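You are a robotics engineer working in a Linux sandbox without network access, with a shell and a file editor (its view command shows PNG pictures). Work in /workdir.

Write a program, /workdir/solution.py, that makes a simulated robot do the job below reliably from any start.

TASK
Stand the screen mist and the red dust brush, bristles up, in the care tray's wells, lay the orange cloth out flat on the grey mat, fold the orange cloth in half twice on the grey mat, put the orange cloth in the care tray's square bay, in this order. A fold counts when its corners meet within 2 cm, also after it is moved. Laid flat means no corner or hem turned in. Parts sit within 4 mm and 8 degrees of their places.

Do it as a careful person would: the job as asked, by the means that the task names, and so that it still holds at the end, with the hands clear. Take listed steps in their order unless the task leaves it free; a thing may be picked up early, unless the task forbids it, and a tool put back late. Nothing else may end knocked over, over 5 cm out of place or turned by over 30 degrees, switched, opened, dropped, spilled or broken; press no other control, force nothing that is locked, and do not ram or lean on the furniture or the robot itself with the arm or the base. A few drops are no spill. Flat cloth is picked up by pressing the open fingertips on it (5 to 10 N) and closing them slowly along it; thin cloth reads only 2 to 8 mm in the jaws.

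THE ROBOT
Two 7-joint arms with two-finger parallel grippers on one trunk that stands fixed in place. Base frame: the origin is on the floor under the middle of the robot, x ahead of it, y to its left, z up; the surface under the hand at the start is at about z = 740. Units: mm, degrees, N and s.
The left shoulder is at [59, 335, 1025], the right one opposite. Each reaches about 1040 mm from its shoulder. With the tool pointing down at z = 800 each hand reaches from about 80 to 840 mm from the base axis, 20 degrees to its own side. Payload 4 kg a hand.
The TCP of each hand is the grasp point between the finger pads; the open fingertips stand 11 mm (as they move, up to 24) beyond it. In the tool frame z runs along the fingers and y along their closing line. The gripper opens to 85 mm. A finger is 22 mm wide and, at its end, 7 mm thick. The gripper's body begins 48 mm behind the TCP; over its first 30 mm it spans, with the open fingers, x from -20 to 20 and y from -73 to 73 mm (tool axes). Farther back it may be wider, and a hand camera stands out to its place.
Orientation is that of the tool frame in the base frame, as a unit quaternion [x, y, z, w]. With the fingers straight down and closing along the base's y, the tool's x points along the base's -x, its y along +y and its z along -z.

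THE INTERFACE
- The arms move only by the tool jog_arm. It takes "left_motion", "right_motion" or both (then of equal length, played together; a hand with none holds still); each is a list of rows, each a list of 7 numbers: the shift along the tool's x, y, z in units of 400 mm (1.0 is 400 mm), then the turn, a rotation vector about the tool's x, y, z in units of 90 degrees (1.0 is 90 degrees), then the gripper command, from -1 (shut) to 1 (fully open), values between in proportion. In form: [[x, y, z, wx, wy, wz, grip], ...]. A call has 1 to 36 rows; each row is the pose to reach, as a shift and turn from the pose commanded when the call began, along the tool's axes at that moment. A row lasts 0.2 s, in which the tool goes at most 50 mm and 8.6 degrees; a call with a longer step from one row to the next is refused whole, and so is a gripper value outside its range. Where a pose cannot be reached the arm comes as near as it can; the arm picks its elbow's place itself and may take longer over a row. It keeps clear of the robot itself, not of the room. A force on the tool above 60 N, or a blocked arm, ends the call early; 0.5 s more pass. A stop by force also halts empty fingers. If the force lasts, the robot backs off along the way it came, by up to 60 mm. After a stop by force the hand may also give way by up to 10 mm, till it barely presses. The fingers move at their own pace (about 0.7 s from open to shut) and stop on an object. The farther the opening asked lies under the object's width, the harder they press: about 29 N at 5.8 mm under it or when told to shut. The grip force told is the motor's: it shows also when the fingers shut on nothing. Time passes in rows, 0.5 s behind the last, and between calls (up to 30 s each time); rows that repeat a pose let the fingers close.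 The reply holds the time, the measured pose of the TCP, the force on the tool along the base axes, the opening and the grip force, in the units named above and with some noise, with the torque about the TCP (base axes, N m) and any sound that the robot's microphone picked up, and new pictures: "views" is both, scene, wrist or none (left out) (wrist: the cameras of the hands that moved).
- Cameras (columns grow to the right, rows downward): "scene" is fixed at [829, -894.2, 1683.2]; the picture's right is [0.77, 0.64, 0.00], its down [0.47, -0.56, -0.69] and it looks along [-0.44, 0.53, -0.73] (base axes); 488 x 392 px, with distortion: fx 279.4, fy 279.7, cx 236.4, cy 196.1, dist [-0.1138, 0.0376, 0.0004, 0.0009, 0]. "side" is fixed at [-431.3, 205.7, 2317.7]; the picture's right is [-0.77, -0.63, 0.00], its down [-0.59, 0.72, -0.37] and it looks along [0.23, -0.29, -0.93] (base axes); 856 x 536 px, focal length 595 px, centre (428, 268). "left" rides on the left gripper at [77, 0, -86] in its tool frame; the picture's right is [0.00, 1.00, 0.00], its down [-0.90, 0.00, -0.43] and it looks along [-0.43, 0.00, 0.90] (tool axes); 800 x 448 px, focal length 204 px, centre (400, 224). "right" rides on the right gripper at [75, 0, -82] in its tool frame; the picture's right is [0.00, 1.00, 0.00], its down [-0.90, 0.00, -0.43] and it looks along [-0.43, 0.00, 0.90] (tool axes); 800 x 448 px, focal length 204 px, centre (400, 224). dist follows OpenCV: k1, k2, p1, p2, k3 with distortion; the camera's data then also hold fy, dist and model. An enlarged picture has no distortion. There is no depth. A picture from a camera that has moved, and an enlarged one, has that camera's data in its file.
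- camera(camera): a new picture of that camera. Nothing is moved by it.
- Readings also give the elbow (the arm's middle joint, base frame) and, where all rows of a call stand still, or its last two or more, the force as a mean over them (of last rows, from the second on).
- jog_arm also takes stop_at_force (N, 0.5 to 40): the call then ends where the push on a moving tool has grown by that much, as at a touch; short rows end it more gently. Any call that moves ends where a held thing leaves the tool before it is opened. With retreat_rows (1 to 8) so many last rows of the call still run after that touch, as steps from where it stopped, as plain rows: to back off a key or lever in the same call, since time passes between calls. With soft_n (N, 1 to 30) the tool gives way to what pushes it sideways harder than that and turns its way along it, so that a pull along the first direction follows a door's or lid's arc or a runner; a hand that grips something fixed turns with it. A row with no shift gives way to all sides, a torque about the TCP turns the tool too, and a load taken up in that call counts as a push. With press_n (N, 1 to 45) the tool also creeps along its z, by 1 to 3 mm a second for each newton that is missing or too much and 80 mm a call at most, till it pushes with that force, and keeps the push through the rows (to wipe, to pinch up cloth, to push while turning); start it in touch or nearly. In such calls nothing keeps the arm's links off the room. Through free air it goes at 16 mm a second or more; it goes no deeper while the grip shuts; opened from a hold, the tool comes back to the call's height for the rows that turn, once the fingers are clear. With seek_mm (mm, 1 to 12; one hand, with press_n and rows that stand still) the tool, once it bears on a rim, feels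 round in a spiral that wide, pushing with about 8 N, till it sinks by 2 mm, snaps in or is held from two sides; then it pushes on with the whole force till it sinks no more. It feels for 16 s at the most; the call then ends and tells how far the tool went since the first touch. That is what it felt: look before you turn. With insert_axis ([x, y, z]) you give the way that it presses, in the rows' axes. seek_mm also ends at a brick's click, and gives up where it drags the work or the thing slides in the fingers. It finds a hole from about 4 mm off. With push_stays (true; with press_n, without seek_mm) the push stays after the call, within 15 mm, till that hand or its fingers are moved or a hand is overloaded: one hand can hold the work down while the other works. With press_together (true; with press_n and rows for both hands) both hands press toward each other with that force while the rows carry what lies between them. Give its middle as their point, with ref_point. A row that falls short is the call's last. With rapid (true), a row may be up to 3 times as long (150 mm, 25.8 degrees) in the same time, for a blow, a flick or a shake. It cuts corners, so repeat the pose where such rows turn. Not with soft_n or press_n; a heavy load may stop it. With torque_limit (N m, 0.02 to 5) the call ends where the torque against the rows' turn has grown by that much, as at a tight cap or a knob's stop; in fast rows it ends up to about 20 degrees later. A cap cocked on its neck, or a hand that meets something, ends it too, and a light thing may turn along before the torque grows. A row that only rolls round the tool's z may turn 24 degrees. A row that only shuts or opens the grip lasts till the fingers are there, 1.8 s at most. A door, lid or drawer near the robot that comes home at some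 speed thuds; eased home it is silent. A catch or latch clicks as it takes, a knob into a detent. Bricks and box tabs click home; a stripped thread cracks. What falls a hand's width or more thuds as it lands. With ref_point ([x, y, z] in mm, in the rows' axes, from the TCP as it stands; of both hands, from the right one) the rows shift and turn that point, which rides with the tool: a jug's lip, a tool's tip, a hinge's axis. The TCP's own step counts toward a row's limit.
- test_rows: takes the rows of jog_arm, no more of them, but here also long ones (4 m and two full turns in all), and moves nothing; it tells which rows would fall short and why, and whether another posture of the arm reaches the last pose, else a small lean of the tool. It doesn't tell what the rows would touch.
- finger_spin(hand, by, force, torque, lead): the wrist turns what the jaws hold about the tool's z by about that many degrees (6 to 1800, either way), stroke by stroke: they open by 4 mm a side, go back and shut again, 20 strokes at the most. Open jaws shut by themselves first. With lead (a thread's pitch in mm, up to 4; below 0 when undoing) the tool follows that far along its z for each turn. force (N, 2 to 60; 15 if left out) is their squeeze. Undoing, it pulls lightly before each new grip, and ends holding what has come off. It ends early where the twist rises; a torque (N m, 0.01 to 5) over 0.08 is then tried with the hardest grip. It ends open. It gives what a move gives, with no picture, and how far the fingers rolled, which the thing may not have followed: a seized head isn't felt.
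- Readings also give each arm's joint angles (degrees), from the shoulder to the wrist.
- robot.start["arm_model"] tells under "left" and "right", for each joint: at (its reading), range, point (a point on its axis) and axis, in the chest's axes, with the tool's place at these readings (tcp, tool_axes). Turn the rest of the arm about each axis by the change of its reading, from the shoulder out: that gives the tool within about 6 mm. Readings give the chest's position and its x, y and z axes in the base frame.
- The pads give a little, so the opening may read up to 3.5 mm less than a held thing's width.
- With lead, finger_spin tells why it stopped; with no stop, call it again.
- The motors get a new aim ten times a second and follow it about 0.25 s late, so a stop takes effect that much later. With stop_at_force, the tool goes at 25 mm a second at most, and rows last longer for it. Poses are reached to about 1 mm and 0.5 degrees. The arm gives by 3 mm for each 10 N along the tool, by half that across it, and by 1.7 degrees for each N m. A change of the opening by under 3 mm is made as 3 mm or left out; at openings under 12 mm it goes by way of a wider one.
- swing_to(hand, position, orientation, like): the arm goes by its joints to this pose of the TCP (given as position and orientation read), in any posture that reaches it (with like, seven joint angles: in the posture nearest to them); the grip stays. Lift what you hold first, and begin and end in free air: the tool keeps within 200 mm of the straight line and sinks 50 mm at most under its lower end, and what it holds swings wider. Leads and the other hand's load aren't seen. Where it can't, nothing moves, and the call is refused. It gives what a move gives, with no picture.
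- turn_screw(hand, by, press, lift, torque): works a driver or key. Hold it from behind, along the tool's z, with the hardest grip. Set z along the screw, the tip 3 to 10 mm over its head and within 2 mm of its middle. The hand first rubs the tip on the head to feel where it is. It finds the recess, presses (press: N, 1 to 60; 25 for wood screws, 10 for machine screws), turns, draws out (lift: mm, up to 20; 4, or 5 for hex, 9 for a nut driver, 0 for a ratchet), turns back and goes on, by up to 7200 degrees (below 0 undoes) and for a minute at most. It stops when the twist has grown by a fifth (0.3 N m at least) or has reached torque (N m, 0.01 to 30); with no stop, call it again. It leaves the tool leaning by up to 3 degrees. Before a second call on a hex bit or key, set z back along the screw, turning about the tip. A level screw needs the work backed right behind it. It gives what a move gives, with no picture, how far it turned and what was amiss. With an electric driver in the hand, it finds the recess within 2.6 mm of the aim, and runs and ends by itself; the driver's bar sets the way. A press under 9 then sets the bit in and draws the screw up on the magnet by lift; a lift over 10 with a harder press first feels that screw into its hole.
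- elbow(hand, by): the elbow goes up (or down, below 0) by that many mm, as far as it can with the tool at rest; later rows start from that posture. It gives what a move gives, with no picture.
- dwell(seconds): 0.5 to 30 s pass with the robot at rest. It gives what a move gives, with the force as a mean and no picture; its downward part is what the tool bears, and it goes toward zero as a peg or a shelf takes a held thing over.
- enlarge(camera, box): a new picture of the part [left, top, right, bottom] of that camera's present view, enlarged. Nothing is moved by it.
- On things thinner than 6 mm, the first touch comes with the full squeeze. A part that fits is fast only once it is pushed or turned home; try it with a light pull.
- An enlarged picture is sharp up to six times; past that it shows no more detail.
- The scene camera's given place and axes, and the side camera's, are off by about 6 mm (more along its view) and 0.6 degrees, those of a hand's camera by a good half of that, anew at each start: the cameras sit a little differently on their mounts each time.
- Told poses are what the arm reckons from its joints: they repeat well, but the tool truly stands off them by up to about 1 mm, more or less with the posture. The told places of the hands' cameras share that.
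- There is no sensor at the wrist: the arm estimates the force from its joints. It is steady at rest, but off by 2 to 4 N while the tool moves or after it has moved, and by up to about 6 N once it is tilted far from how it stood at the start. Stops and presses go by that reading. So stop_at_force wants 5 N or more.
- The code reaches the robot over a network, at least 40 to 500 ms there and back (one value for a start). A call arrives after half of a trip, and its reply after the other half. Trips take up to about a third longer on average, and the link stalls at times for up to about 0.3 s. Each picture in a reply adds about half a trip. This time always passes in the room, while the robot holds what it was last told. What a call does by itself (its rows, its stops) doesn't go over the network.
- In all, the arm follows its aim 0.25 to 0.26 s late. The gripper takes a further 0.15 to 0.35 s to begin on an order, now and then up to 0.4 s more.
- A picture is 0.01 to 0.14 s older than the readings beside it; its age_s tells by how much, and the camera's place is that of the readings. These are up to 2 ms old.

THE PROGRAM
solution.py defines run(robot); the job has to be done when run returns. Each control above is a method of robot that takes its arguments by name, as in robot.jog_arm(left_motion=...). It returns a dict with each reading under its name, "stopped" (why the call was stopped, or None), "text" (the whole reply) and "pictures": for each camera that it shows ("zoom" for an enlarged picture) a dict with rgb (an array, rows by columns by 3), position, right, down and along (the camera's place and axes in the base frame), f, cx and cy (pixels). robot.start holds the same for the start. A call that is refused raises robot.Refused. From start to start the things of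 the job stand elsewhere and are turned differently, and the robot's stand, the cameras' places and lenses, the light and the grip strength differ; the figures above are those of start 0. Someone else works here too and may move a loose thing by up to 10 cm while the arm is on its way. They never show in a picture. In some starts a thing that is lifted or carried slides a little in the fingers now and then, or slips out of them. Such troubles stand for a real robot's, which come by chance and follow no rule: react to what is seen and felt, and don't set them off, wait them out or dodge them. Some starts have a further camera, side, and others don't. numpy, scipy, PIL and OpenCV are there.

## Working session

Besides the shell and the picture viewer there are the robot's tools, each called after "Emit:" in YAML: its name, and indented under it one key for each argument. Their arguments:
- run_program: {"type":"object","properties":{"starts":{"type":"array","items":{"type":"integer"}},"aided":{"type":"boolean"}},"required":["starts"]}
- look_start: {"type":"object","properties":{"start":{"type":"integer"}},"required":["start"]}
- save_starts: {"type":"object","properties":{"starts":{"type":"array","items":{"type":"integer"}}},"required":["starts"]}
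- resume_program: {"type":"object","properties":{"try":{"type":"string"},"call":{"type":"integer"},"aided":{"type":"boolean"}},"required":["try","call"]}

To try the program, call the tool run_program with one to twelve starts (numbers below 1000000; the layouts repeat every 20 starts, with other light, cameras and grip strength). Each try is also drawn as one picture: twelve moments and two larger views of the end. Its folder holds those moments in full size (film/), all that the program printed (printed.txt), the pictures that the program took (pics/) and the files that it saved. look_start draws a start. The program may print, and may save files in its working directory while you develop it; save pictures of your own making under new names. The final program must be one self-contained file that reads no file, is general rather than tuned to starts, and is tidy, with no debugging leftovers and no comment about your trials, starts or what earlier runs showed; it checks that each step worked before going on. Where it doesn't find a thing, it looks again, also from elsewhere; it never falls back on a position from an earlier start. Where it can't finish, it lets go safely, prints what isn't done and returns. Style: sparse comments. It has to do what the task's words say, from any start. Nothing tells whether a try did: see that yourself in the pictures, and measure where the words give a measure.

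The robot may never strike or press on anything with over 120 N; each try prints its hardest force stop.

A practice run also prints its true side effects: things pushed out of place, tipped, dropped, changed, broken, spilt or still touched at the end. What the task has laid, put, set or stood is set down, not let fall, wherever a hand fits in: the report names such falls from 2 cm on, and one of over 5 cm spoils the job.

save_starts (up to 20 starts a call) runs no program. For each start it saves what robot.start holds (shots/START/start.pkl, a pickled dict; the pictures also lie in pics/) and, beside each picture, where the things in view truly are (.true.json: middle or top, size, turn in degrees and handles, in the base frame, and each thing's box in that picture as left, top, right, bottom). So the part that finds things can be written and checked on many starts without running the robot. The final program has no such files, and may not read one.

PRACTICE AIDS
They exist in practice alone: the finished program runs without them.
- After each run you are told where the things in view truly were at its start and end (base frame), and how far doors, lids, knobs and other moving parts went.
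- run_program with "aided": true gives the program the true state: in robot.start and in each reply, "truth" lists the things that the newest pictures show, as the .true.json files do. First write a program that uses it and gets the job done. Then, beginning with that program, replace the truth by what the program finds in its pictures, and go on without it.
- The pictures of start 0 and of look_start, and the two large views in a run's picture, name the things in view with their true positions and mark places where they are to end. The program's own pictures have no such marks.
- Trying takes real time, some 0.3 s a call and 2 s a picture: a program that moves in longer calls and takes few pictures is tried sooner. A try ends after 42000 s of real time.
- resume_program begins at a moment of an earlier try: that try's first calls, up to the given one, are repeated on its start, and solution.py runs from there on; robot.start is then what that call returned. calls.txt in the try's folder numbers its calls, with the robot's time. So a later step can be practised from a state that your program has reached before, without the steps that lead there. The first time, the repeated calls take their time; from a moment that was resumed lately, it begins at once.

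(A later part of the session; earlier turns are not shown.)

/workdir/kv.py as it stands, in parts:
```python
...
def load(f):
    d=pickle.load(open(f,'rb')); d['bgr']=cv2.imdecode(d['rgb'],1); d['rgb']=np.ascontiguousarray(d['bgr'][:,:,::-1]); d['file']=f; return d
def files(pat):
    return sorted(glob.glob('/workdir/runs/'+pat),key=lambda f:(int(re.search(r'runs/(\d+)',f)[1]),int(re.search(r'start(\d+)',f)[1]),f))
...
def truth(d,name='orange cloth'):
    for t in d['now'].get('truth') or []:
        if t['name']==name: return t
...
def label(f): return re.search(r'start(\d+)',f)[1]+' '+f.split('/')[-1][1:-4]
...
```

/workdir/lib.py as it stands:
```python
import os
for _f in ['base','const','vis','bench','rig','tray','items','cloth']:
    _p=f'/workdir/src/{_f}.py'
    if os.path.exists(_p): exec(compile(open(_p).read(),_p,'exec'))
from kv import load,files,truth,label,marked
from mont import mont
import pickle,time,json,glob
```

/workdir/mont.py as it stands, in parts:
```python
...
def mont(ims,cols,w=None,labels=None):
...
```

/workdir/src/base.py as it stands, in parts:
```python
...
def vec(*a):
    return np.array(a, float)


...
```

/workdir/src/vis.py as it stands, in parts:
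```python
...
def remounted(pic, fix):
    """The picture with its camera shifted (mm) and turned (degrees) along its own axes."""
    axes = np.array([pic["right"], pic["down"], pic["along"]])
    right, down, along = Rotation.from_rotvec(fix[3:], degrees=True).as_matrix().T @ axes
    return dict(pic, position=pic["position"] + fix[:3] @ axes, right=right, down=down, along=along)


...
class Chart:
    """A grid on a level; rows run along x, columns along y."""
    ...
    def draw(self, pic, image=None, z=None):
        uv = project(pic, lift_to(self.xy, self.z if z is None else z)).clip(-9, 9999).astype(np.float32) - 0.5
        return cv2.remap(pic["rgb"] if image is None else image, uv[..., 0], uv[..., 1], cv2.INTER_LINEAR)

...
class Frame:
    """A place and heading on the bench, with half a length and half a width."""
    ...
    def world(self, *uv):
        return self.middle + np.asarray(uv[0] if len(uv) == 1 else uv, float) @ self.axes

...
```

Emit:
run_program:
  starts: [0,1,3,4,5,6,8,11,12,14,16,19]
  aided: true

```text
start 0: the program ran to its end; ended at 84 s after 39 calls; force stops 0; side effects: none; picture: runs/008_start0/film.png
truly, at the start (base frame, mm): screen mist middle [516.0, 294.0, 785.0], turned -87.0 degrees; red dust brush middle [508.0, 224.0, 768.0], turned 44.0 degrees; orange cloth middle [555.0, -303.0, 762.0], its own corners [[553.0, -313.0, 741.0], [534.0, -404.0, 741.0], [555.0, -283.0, 808.0], [616.0, -231.0, 741.0]], 27% lying open; grey mat top [668.0, -45.0, 740.0], turned -90.0 degrees; care tray's square bay top [657.0, 265.0, 744.0], turned -90.0 degrees; care tray middle [688.0, 265.0, 755.0], turned -90.0 degrees; white charging lead middle [767.0, -410.0, 742.0]
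truly, at the end (base frame, mm): screen mist middle [516.0, 294.0, 785.0], turned -87.0 degrees; red dust brush middle [508.0, 224.0, 768.0], turned 44.0 degrees; orange cloth middle [564.0, -18.0, 747.0], its own corners [[563.0, 36.0, 740.0], [531.0, -155.0, 741.0], [748.0, -33.0, 745.0], [574.0, 73.0, 741.0]], 62% lying open; grey mat top [668.0, -45.0, 740.0], turned -90.0 degrees; care tray's square bay top [657.0, 265.0, 744.0], turned -90.0 degrees; care tray middle [688.0, 265.0, 755.0], turned -90.0 degrees; white charging lead middle [767.0, -410.0, 742.0]

start 1: the program ran to its end; ended at 100 s after 46 calls; force stops 0; side effects: none; picture: runs/008_start1/film.png
truly, at the start (base frame, mm): screen mist middle [346.0, 287.0, 785.0], turned -65.0 degrees; red dust brush middle [365.0, 223.0, 768.0], turned 102.0 degrees; orange cloth middle [401.0, -263.0, 764.0], its own corners [[405.0, -269.0, 740.0], [388.0, -363.0, 741.0], [408.0, -234.0, 778.0], [436.0, -170.0, 741.0]], 23% lying open; grey mat top [518.0, 5.0, 740.0], turned -90.0 degrees; care tray's square bay top [507.0, 315.0, 744.0], turned -90.0 degrees; white charging lead middle [617.0, -360.0, 742.0]; care tray middle [538.0, 315.0, 755.0], turned -90.0 degrees; small flat plug middle [716.0, -334.0, 744.0], turned -90.0 degrees; wide plug middle [717.0, -386.0, 744.0], turned -90.0 degrees; black charging lead middle [618.0, -484.0, 742.0]
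truly, at the end (base frame, mm): screen mist middle [346.0, 287.0, 785.0], turned -65.0 degrees; red dust brush middle [365.0, 223.0, 768.0], turned 102.0 degrees; orange cloth middle [415.0, 38.0, 750.0], its own corners [[490.0, 64.0, 741.0], [379.0, -111.0, 741.0], [563.0, 46.0, 741.0], [410.0, 169.0, 741.0]], 46% lying open; grey mat top [518.0, 5.0, 740.0], turned -90.0 degrees; care tray's square bay top [507.0, 315.0, 744.0], turned -90.0 degrees; care tray middle [538.0, 315.0, 755.0], turned -90.0 degrees; white charging lead middle [617.0, -360.0, 742.0]

start 3: the program ran to its end; ended at 83 s after 39 calls; force stops 0; side effects: none; picture: runs/008_start3/film.png
truly, at the start (base frame, mm): screen mist middle [472.0, 238.0, 785.0], turned -90.0 degrees; red dust brush middle [448.0, 188.0, 768.0], turned 5.0 degrees; orange cloth middle [508.0, -368.0, 767.0], its own corners [[520.0, -378.0, 741.0], [492.0, -467.0, 741.0], [503.0, -344.0, 788.0], [572.0, -273.0, 741.0]], 22% lying open; grey mat top [618.0, -95.0, 740.0], turned -90.0 degrees; care tray's square bay top [607.0, 215.0, 744.0], turned -90.0 degrees; care tray middle [638.0, 215.0, 755.0], turned -90.0 degrees; white charging lead middle [717.0, -460.0, 742.0]
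truly, at the end (base frame, mm): screen mist middle [472.0, 238.0, 785.0], turned -90.0 degrees; red dust brush middle [448.0, 188.0, 768.0], turned 5.0 degrees; orange cloth middle [502.0, -96.0, 750.0], its own corners [[504.0, -9.0, 746.0], [463.0, -213.0, 741.0], [493.0, -101.0, 760.0], [639.0, 2.0, 741.0]], 46% lying open; grey mat top [618.0, -95.0, 740.0], turned -90.0 degrees; care tray's square bay top [607.0, 215.0, 744.0], turned -90.0 degrees; care tray middle [638.0, 215.0, 755.0], turned -90.0 degrees; white charging lead middle [717.0, -460.0, 742.0]

start 4: the program ran to its end; ended at 92 s after 39 calls; force stops 0; side effects: none; picture: runs/008_start4/film.png
truly, at the start (base frame, mm): screen mist middle [401.0, 405.0, 785.0], turned -83.0 degrees; red dust brush middle [393.0, 336.0, 768.0], turned 152.0 degrees; orange cloth middle [470.0, -209.0, 763.0], its own corners [[468.0, -224.0, 742.0], [460.0, -310.0, 741.0], [470.0, -178.0, 783.0], [483.0, -108.0, 741.0]], 22% lying open; grey mat top [568.0, 55.0, 740.0], turned -90.0 degrees; care tray's square bay top [557.0, 365.0, 744.0], turned -90.0 degrees; care tray middle [588.0, 365.0, 755.0], turned -90.0 degrees; white charging lead middle [667.0, -310.0, 742.0]
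truly, at the end (base frame, mm): screen mist middle [401.0, 405.0, 785.0], turned -83.0 degrees; red dust brush middle [393.0, 336.0, 768.0], turned 152.0 degrees; orange cloth middle [431.0, 76.0, 750.0], its own corners [[510.0, 20.0, 741.0], [444.0, -75.0, 741.0], [481.0, 199.0, 742.0], [447.0, 156.0, 741.0]], 32% lying open; grey mat top [568.0, 55.0, 740.0], turned -90.0 degrees; care tray's square bay top [557.0, 365.0, 744.0], turned -90.0 degrees; care tray middle [588.0, 365.0, 755.0], turned -90.0 degrees; white charging lead middle [667.0, -310.0, 742.0]

start 5: the program ran to its end; ended at 111 s after 53 calls; force stops 0; side effects: none; picture: runs/008_start5/film.png
truly, at the start (base frame, mm): screen mist middle [437.0, 275.0, 785.0], turned -89.0 degrees; red dust brush middle [459.0, 194.0, 768.0], turned -158.0 degrees; orange cloth middle [517.0, -360.0, 763.0], its own corners [[518.0, -371.0, 740.0], [524.0, -463.0, 741.0], [520.0, -332.0, 779.0], [542.0, -256.0, 741.0]], 23% lying open; grey mat top [618.0, -45.0, 740.0], turned -90.0 degrees; care tray's square bay top [607.0, 265.0, 744.0], turned -90.0 degrees; care tray middle [638.0, 265.0, 755.0], turned -90.0 degrees; white charging lead middle [717.0, -410.0, 742.0]; small flat plug middle [816.0, -384.0, 744.0], turned -90.0 degrees
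truly, at the end (base frame, mm): screen mist middle [437.0, 275.0, 785.0], turned -89.0 degrees; red dust brush middle [459.0, 194.0, 768.0], turned -158.0 degrees; orange cloth middle [507.0, -23.0, 747.0], its own corners [[615.0, -86.0, 741.0], [498.0, -170.0, 741.0], [538.0, 54.0, 747.0], [561.0, 137.0, 741.0]], 49% lying open; grey mat top [618.0, -45.0, 740.0], turned -90.0 degrees; care tray's square bay top [607.0, 265.0, 744.0], turned -90.0 degrees; care tray middle [638.0, 265.0, 755.0], turned -90.0 degrees; white charging lead middle [717.0, -410.0, 742.0]

start 6: the program ran to its end; ended at 83 s after 39 calls; force stops 0; side effects: none; picture: runs/008_start6/film.png
truly, at the start (base frame, mm): screen mist middle [343.0, 343.0, 785.0], turned -81.0 degrees; red dust brush middle [344.0, 250.0, 768.0], turned -147.0 degrees; orange cloth middle [411.0, -296.0, 762.0], its own corners [[423.0, -301.0, 741.0], [411.0, -393.0, 741.0], [399.0, -279.0, 807.0], [459.0, -199.0, 741.0]], 24% lying open; grey mat top [518.0, 5.0, 740.0], turned -90.0 degrees; care tray's square bay top [507.0, 315.0, 744.0], turned -90.0 degrees; care tray middle [538.0, 315.0, 755.0], turned -90.0 degrees; white charging lead middle [617.0, -360.0, 742.0]
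truly, at the end (base frame, mm): screen mist middle [343.0, 343.0, 785.0], turned -81.0 degrees; red dust brush middle [344.0, 250.0, 768.0], turned -147.0 degrees; orange cloth middle [439.0, -2.0, 744.0], its own corners [[520.0, -168.0, 741.0], [410.0, -146.0, 747.0], [438.0, 144.0, 742.0], [577.0, 124.0, 741.0]], 67% lying open; grey mat top [518.0, 5.0, 740.0], turned -90.0 degrees; care tray's square bay top [507.0, 315.0, 744.0], turned -90.0 degrees; care tray middle [538.0, 315.0, 755.0], turned -90.0 degrees; white charging lead middle [617.0, -360.0, 742.0]

start 8: the program ran to its end; ended at 82 s after 39 calls; force stops 0; side effects: none; picture: runs/008_start8/film.png
truly, at the start (base frame, mm): screen mist middle [463.0, 374.0, 785.0], turned 45.0 degrees; red dust brush middle [436.0, 273.0, 768.0], turned -87.0 degrees; orange cloth middle [511.0, -223.0, 764.0], its own corners [[523.0, -224.0, 741.0], [524.0, -322.0, 741.0], [491.0, -205.0, 803.0], [552.0, -113.0, 745.0]], 24% lying open; grey mat top [618.0, 55.0, 740.0], turned -90.0 degrees; care tray's square bay top [607.0, 365.0, 744.0], turned -90.0 degrees; care tray middle [638.0, 365.0, 755.0], turned -90.0 degrees
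truly, at the end (base frame, mm): screen mist middle [463.0, 374.0, 785.0], turned 45.0 degrees; red dust brush middle [436.0, 273.0, 768.0], turned -87.0 degrees; orange cloth middle [520.0, 87.0, 747.0], its own corners [[555.0, 140.0, 741.0], [488.0, -54.0, 741.0], [692.0, 80.0, 741.0], [551.0, 210.0, 741.0]], 55% lying open; grey mat top [618.0, 55.0, 740.0], turned -90.0 degrees; care tray's square bay top [607.0, 365.0, 744.0], turned -90.0 degrees; care tray middle [638.0, 365.0, 755.0], turned -90.0 degrees; white charging lead middle [717.0, -310.0, 742.0]

start 11: the program ran to its end; ended at 105 s after 46 calls; force stops 0; side effects: none; picture: runs/008_start11/film.png
truly, at the start (base frame, mm): screen mist middle [463.0, 385.0, 785.0], turned -91.0 degrees; red dust brush middle [453.0, 301.0, 768.0], turned -123.0 degrees; orange cloth middle [516.0, -228.0, 765.0], its own corners [[563.0, -239.0, 741.0], [578.0, -310.0, 742.0], [523.0, -186.0, 792.0], [517.0, -140.0, 748.0]], 25% lying open; grey mat top [618.0, 55.0, 740.0], turned -90.0 degrees; care tray's square bay top [607.0, 365.0, 744.0], turned -90.0 degrees; care tray middle [638.0, 365.0, 755.0], turned -90.0 degrees
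truly, at the end (base frame, mm): screen mist middle [463.0, 385.0, 785.0], turned -91.0 degrees; red dust brush middle [453.0, 301.0, 768.0], turned -123.0 degrees; orange cloth middle [501.0, 125.0, 751.0], its own corners [[513.0, 161.0, 741.0], [494.0, -33.0, 741.0], [643.0, 137.0, 741.0], [574.0, 188.0, 746.0]], 42% lying open; grey mat top [618.0, 55.0, 740.0], turned -90.0 degrees; care tray's square bay top [607.0, 365.0, 744.0], turned -90.0 degrees; care tray middle [638.0, 365.0, 755.0], turned -90.0 degrees; white charging lead middle [717.0, -310.0, 742.0]

start 12: the program ran to its end; ended at 86 s after 39 calls; force stops 0; side effects: none; picture: runs/008_start12/film.png
truly, at the start (base frame, mm): screen mist middle [416.0, 326.0, 785.0], turned -89.0 degrees; red dust brush middle [416.0, 279.0, 768.0], turned -179.0 degrees; orange cloth middle [482.0, -245.0, 763.0], its own corners [[487.0, -262.0, 741.0], [497.0, -355.0, 741.0], [460.0, -214.0, 783.0], [496.0, -135.0, 741.0]], 23% lying open; grey mat top [568.0, 5.0, 740.0], turned -90.0 degrees; care tray's square bay top [557.0, 315.0, 744.0], turned -90.0 degrees; care tray middle [588.0, 315.0, 755.0], turned -90.0 degrees; white charging lead middle [667.0, -360.0, 742.0]
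truly, at the end (base frame, mm): screen mist middle [416.0, 326.0, 785.0], turned -89.0 degrees; red dust brush middle [416.0, 279.0, 768.0], turned -179.0 degrees; orange cloth middle [471.0, 29.0, 748.0], its own corners [[471.0, 85.0, 741.0], [422.0, -124.0, 741.0], [629.0, -26.0, 756.0], [506.0, 166.0, 741.0]], 57% lying open; grey mat top [568.0, 5.0, 740.0], turned -90.0 degrees; care tray's square bay top [557.0, 315.0, 744.0], turned -90.0 degrees; care tray middle [588.0, 315.0, 755.0], turned -90.0 degrees; white charging lead middle [667.0, -360.0, 742.0]

start 14: the program ran to its end; ended at 99 s after 46 calls; force stops 0; side effects: none; picture: runs/008_start14/film.png
truly, at the start (base frame, mm): screen mist middle [552.0, 348.0, 785.0], turned 26.0 degrees; red dust brush middle [557.0, 263.0, 768.0], turned 119.0 degrees; orange cloth middle [627.0, -288.0, 766.0], its own corners [[624.0, -288.0, 741.0], [608.0, -381.0, 741.0], [676.0, -292.0, 782.0], [683.0, -174.0, 741.0]], 22% lying open; grey mat top [718.0, 5.0, 740.0], turned -90.0 degrees; care tray's square bay top [707.0, 315.0, 744.0], turned -90.0 degrees; care tray middle [738.0, 315.0, 755.0], turned -90.0 degrees
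truly, at the end (base frame, mm): screen mist middle [552.0, 348.0, 785.0], turned 26.0 degrees; red dust brush middle [557.0, 263.0, 768.0], turned 119.0 degrees; orange cloth middle [587.0, 25.0, 753.0], its own corners [[630.0, 132.0, 741.0], [573.0, 87.0, 741.0], [632.0, -28.0, 758.0], [566.0, 66.0, 742.0]], 25% lying open; grey mat top [718.0, 5.0, 740.0], turned -90.0 degrees; care tray's square bay top [707.0, 315.0, 744.0], turned -90.0 degrees; care tray middle [738.0, 315.0, 755.0], turned -90.0 degrees; white charging lead middle [817.0, -360.0, 742.0]

start 16: the program ran to its end; ended at 86 s after 39 calls; force stops 0; side effects: none; picture: runs/008_start16/film.png
truly, at the start (base frame, mm): screen mist middle [402.0, 301.0, 785.0], turned -150.0 degrees; red dust brush middle [409.0, 234.0, 768.0], turned 106.0 degrees; orange cloth middle [466.0, -328.0, 764.0], its own corners [[470.0, -333.0, 741.0], [511.0, -422.0, 741.0], [490.0, -287.0, 792.0], [457.0, -211.0, 741.0]], 23% lying open; grey mat top [568.0, -45.0, 740.0], turned -90.0 degrees; care tray's square bay top [557.0, 265.0, 744.0], turned -90.0 degrees; care tray middle [588.0, 265.0, 755.0], turned -90.0 degrees; white charging lead middle [667.0, -410.0, 742.0]; small flat plug middle [766.0, -384.0, 744.0], turned -90.0 degrees; wide plug middle [767.0, -436.0, 744.0], turned -90.0 degrees; black charging lead middle [667.0, -534.0, 742.0]; round pin plug middle [770.0, -508.0, 744.0], turned -90.0 degrees; silver phone middle [901.0, -405.0, 772.0], turned -90.0 degrees
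truly, at the end (base frame, mm): screen mist middle [402.0, 301.0, 785.0], turned -150.0 degrees; red dust brush middle [409.0, 234.0, 768.0], turned 106.0 degrees; orange cloth middle [500.0, -47.0, 743.0], its own corners [[609.0, -181.0, 741.0], [450.0, -176.0, 742.0], [451.0, 96.0, 743.0], [642.0, 90.0, 741.0]], 75% lying open; grey mat top [568.0, -45.0, 740.0], turned -90.0 degrees; care tray's square bay top [557.0, 265.0, 744.0], turned -90.0 degrees; care tray middle [588.0, 265.0, 755.0], turned -90.0 degrees; white charging lead middle [667.0, -410.0, 742.0]

start 19: the program ran to its end; ended at 112 s after 46 calls; force stops 0; side effects: none; picture: runs/008_start19/film.png
truly, at the start (base frame, mm): screen mist middle [419.0, 437.0, 785.0], turned -11.0 degrees; red dust brush middle [418.0, 357.0, 768.0], turned -87.0 degrees; orange cloth middle [439.0, -175.0, 767.0], its own corners [[459.0, -199.0, 741.0], [444.0, -273.0, 741.0], [441.0, -148.0, 787.0], [489.0, -86.0, 741.0]], 22% lying open; grey mat top [568.0, 105.0, 740.0], turned -90.0 degrees; care tray's square bay top [557.0, 415.0, 744.0], turned -90.0 degrees; care tray middle [588.0, 415.0, 755.0], turned -90.0 degrees
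truly, at the end (base frame, mm): screen mist middle [419.0, 437.0, 785.0], turned -11.0 degrees; red dust brush middle [418.0, 357.0, 768.0], turned -87.0 degrees; orange cloth middle [460.0, 147.0, 747.0], its own corners [[436.0, 190.0, 741.0], [435.0, 0.0, 741.0], [635.0, 144.0, 741.0], [502.0, 277.0, 741.0]], 60% lying open; grey mat top [568.0, 105.0, 740.0], turned -90.0 degrees; care tray's square bay top [557.0, 415.0, 744.0], turned -90.0 degrees; care tray middle [588.0, 415.0, 755.0], turned -90.0 degrees; white charging lead middle [667.0, -260.0, 742.0]
```

```bash
cd /workdir; for s in 0 1 3 4 5 6 8 11 12 14 16 19; do echo "== $s"; grep -E '^(mat|HEAP|KITE)|REFUSED|!!|STOP|CRASH' runs/008_start$s/log.txt | cut -c1-210; done; ls runs/008_start0; tail -3 runs/008_start0/log.txt | cut -c1-80
```

```text
== 0
mat [666.03294894 -45.96095164] -0.1913078760885538 [191.07043509 201.53444374] 738.5765356395007 {'left': [-0.99, -4.24, 3.34, 0.05, -0.06, -0.02], 'right': [4.98, -0.45, -12.7, 0.14, -0.33, 0.29]}
HEAP 45 True
KITE A [626, -306] C [598, 20] P [524, -111] 220.0255785136289 6.917600575433777
KITE 50 True
== 1
mat [518.00370599   5.78054665] -0.0012090599586394228 [192.12392999 202.5051435 ] 738.0627230093339 {'left': [1.76, 0.81, 1.08, 0.11, 0.06, 0.03], 'right': [0.69, -0.58, 1.06, -0.09, -0.18, 0.25]}
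HEAP 45 True
KITE A [478, -252] C [418, 67] P [570, -73] 200.5781436697896 -11.843142304876828
#31 69.1s/434 jog_ pinch | l [626,-86,783] [-102,0,0] w0.0 F[0,1,0] C[[438,-54,755],[473,-222,741],[584,-17,741],[417,65,742]] 0.51 STOP stopped in row 2 (left hand): the held thing left the tool; the comman
KITE 50 False
KITE A [478, -252] C [418, 67] P [384, -75] 200.25400092649502 13.186039527515883
KITE 65 True
== 3
mat [617.4718127  -96.05356424] 0.3298082822009198 [190.64972476 200.90758084] 739.7181265341269 {'left': [1.79, -2.19, -2.89, 0.01, -0.19, -0.2], 'right': [3.32, -4.19, -0.39, -0.08, 0.05, -0.45]}
HEAP 45 True
KITE A [578, -357] C [570, -98] P [493, -176] 200.1674507676634 -2.6425860297915906
KITE 50 True
#32 69.6s/526 jog_ lay_two | l [550,-178,926] [-93,0,0] w1.9 F[-2,-1,-2] | r [579,-358,933] [4,0,0] w2.3 F[-1,1,-1] C[[545,-165,868],[574,-372,902],[581,-280,890],[597,-170,741]] 0.23 !! left hand out of reach,
== 4
mat [567.62584042  54.92460094] -0.10252674210155575 [189.82529048 199.7180729 ] 740.6079026564225 {'left': [0.59, 4.84, -6.15, -0.18, -0.17, 0.05], 'right': [-3.35, -2.79, -0.98, -0.05, 0.01, -0.11]}
HEAP 45 True
KITE A [525, -205] C [525, 81] P [490, -8] 200.22666110695548 -18.01499285586566
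KITE 50 True
== 5
mat [617.44129096 -45.92785021] 0.1646509216989658 [190.67093296 200.91586475] 740.1468597037172 {'left': [0.48, 1.08, -1.66, 0.21, 0.04, -0.2], 'right': [-0.33, 2.05, -1.94, -0.1, -0.05, -0.3]}
HEAP 45 True
KITE A [580, -307] C [528, 16] P [463, -145] 200.26124669017406 -164.04975935803958
KITE 50 False
KITE A [580, -307] C [529, 16] P [678, -133] 200.14704400607732 -14.677441966606933
#34 73.3s/469 jog_ pinch | l [707,-134,865] [-99,38,0] w65.1 F[1,1,1] C[[543,-140,741],[571,-282,741],[695,-73,741],[529,19,742]] 0.6 !! left hand out of reach,approached as far as the arm can: row 14 (row 14: 
#35 74.7s/483 jog_ pinch | l [707,-135,847] [-100,39,1] w65.1 F[1,1,0] C[[543,-140,741],[571,-282,741],[695,-73,741],[529,19,742]] 0.6 !! left hand out of reach,approached as far as the arm can: row 1 (row 1: j
#37 77.4s/509 jog_ pinch | l [707,-141,839] [-100,39,1] w58.4 F[1,0,1] C[[543,-140,741],[571,-282,741],[695,-73,741],[529,19,742]] 0.6 !! left hand out of reach,approached as far as the arm can: row 1 (row 1: j
KITE 65 False
KITE A [580, -307] C [528, 17] P [679, -133] 200.2839475326914 164.81999219368774
KITE 80 True
== 6
mat [517.03212227   3.53096352] 0.003276084522596832 [191.05746099 201.20296605] 740.0683001946869 {'left': [1.85, -1.88, -5.29, -0.25, 0.47, 0.21], 'right': [1.5, -0.05, 7.65, 0.12, 0.1, 0.07]}
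HEAP 45 True
KITE A [478, -256] C [399, 38] P [569, -78] 200.08701253106767 171.166857514944
KITE 50 True
== 8
mat [616.49848912  55.13834356] -0.032734216675155844 [191.27132413 201.62791545] 739.5163908867439 {'left': [-3.24, -3.19, -2.21, 0.03, 0.02, 0.08], 'right': [-0.76, -2.36, 2.87, 0.44, -0.05, -0.31]}
HEAP 45 True
KITE A [577, -204] C [557, 123] P [477, -30] 200.2719024972538 5.279065825090394
KITE 50 True
== 11
mat [617.61879547  54.81492941] 0.029517976438507513 [191.27432651 201.45240211] 739.8317579864539 {'left': [-1.12, 0.05, 0.85, 0.1, 0.09, -0.07], 'right': [-0.62, -1.53, -1.41, -0.05, -0.19, 0.24]}
HEAP 45 True
KITE A [577, -204] C [516, 162] P [484, -26] 200.8838550276609 -170.6762560995145
#30 70.3s/399 jog_ pinch | l [427,-37,764] [-81,0,0] w0.0 F[0,-2,0] C[[592,13,741],[584,-180,740],[708,37,744],[522,151,741]] 0.57 STOP stopped in row 11 (left hand): the held thing left the tool; the comma
KITE 50 False
KITE A [577, -204] C [516, 162] P [483, -27] 200.4742572189903 8.730726691593816
KITE 65 True
== 12
mat [567.80265383   5.13458238] -0.1227391040896783 [190.74767537 200.96161625] 739.8140365838594 {'left': [3.05, -2.39, 1.45, -0.15, -0.31, 0.09], 'right': [-0.62, 1.26, -0.43, -0.26, -0.04, 0.12]}
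HEAP 45 True
KITE A [528, -257] C [540, 72] P [433, -80] 200.49533333847836 6.3675171122262135
KITE 50 True
== 14
mat [717.94301557   3.60878205] 0.07836932945964337 [190.28852089 200.23609793] 739.6543683625446 {'left': [-0.95, -0.91, 6.54, -0.01, -0.18, 0.1], 'right': [-1.88, 3.73, 4.69, 0.09, 0.39, 0.11]}
HEAP 45 True
KITE A [680, -256] C [767, 9] P [771, -78] 200.29882187791537 169.08019520083818
#27 61.7s/410 jog_ pinch | l [736,-65,863] [-98,39,0] w50.4 F[0,0,0] C[[767,12,741],[626,-72,774],[730,-237,795],[707,-81,741]] 0.34 !! left hand out of reach,approached as far as the arm can: row 13 (row 13: j
#28 63.5s/434 jog_ pinch | l [735,-66,818] [-100,39,1] w50.4 F[-1,-1,1] C[[767,12,741],[626,-72,774],[730,-237,795],[707,-81,741]] 0.34 !! left hand out of reach,approached as far as the arm can: row 2 (row 2: 
KITE 50 False
KITE A [680, -256] C [768, 10] P [665, -57] 200.18537979218559 -54.470068098802045
#34 74.5s/570 jog_ pinch | l [679,-75,887] [30,27,0] w65.2 F[0,2,0] C[[767,12,741],[626,-72,774],[730,-237,795],[707,-81,741]] 0.34 !! left hand out of reach,approached as far as the arm can: row 6 (row 6: the 
#37 80.8s/663 jog_ pinch | l [708,-103,768] [35,31,-1] w12.4 F[2,5,12] C[[746,8,752],[639,-70,775],[728,-239,798],[726,-87,740]] 0.31 !! left hand out of reach,approached as far as the arm can: row 8 (row 8: jo
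KITE 65 True
#39 84.9s/729 jog_ lay_two | l [703,-104,810] [35,30,0] w2.4 F[0,1,-1] | r [680,-257,812] [8,0,0] w2.0 F[1,0,-1] C[[713,-8,765],[635,-75,772],[726,-235,837],[703,-86,745]] 0.28 !! left hand out of reach,approac
== 16
mat [567.7985106 -46.4440103] 0.1845498739719161 [190.0780748  200.05824819] 741.2788850196949 {'left': [1.14, -0.75, -3.86, -0.06, -0.15, -0.5], 'right': [-0.25, -1.3, -1.04, 0.07, -0.07, -0.12]}
HEAP 45 True
KITE A [529, -306] C [481, 22] P [631, -134] 200.1792505350659 161.66769726026877
KITE 50 True
== 19
mat [567.53868795 104.72717577] -0.17489529848908897 [189.9755247  200.20458892] 740.9420681391496 {'left': [2.72, 2.73, 2.42, 0.2, 0.04, 0.03], 'right': [1.64, -0.28, -7.59, 0.24, 0.0, 0.37]}
HEAP 45 True
KITE A [527, -156] C [488, 176] P [576, 38] 200.0007818844244 -5.186707477521377
#31 76.0s/437 jog_ pinch | l [633,34,783] [-95,0,0] w0.0 F[0,0,-1] C[[488,7,741],[513,-131,742],[575,64,741],[487,177,745]] 0.51 STOP stopped in row 2 (left hand): the held thing left the tool; the comman
KITE 50 False
KITE A [527, -156] C [489, 176] P [412, 9] 200.66836327839587 5.469072378433129
KITE 65 True
calls.txt
film
film.png
k004_survey_l.pkl
k005_survey_r.pkl
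k007_survey_l.pkl
k008_survey_r.pkl
k010_survey_l.pkl
k011_survey_r.pkl
k013_survey_l.pkl
k014_survey_r.pkl
k017_overview_r.pkl
k026_overview_l.pkl
k034_lay_two_l.pkl
k038_overview_l.pkl
k039_overview_r.pkl
log.txt
pics
printed.txt
solution.py
#37 83.5s/626 jog_ overview | l [578,125,1057] [0,8,0] w85.1 F[0,0,2] | r [576,-
#38 Nones/628 enla overview C[[563,36,740],[531,-155,741],[748,-33,745],[574,73,
#39 Nones/629 enla overview C[[563,36,740],[531,-155,741],[748,-33,745],[574,73,
```

```bash
cd /workdir && cat mont.py; python3 - <<'E'
from lib import *
ims=[];labs=[]
for s in [0,1,3,4,5,6,8,11,12,14,16,19]:
    fs=files(f'008_start{s}/k*overview*.pkl')
    for f in [fs[-3],fs[-2]]:
        d=load(f); pic=remounted(d,d['fix']); m=Frame(*d['mat'])
        ch=Chart(m.world(-20,-20),vec(230,270),741,1.0)
        im=ch.draw(pic,d['bgr']).copy()
        for i,c in enumerate(truth(d)['own_corners']):
            u,v=(np.array(c[:2])-ch.origin)
            cv2.circle(im,(int(v),int(u)),7,(255,255,0),1)
        im=np.ascontiguousarray(im[::-1,::-1]); ims.append(im); labs.append(label(f))
cv2.imwrite('tmp/a.png',mont(ims[:12],4,440,labs[:12])); cv2.imwrite('tmp/b.png',mont(ims[12:],4,440,labs[12:]))
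E
```

```text
import sys,cv2,numpy as np
def mont(ims,cols,w=None,labels=None):
    out=[]
    for i,im in enumerate(ims):
        if isinstance(im,str): im=cv2.imread(im)
        if w: im=cv2.resize(im,(w,int(im.shape[0]*w/im.shape[1])),interpolation=cv2.INTER_AREA if w<im.shape[1] else cv2.INTER_CUBIC)
        im=im.copy()
        if labels: cv2.putText(im,str(labels[i]),(4,16),cv2.FONT_HERSHEY_SIMPLEX,0.5,(0,255,255),1,cv2.LINE_AA)
        out.append(im)
    H=max(i.shape[0] for i in out);W=max(i.shape[1] for i in out)
    rows=(len(out)+cols-1)//cols
    M=np.zeros((rows*H,cols*W,3),np.uint8)
    for i,im in enumerate(out):
        M[(i//cols)*H:(i//cols)*H+im.shape[0],(i%cols)*W:(i%cols)*W+im.shape[1]]=im
    return M
if __name__=='__main__':
    import os
    cv2.imwrite(sys.argv[1],mont(sys.argv[4:],int(sys.argv[2]),int(sys.argv[3]),[os.path.basename(s)[:-4] for s in sys.argv[4:]]))
```

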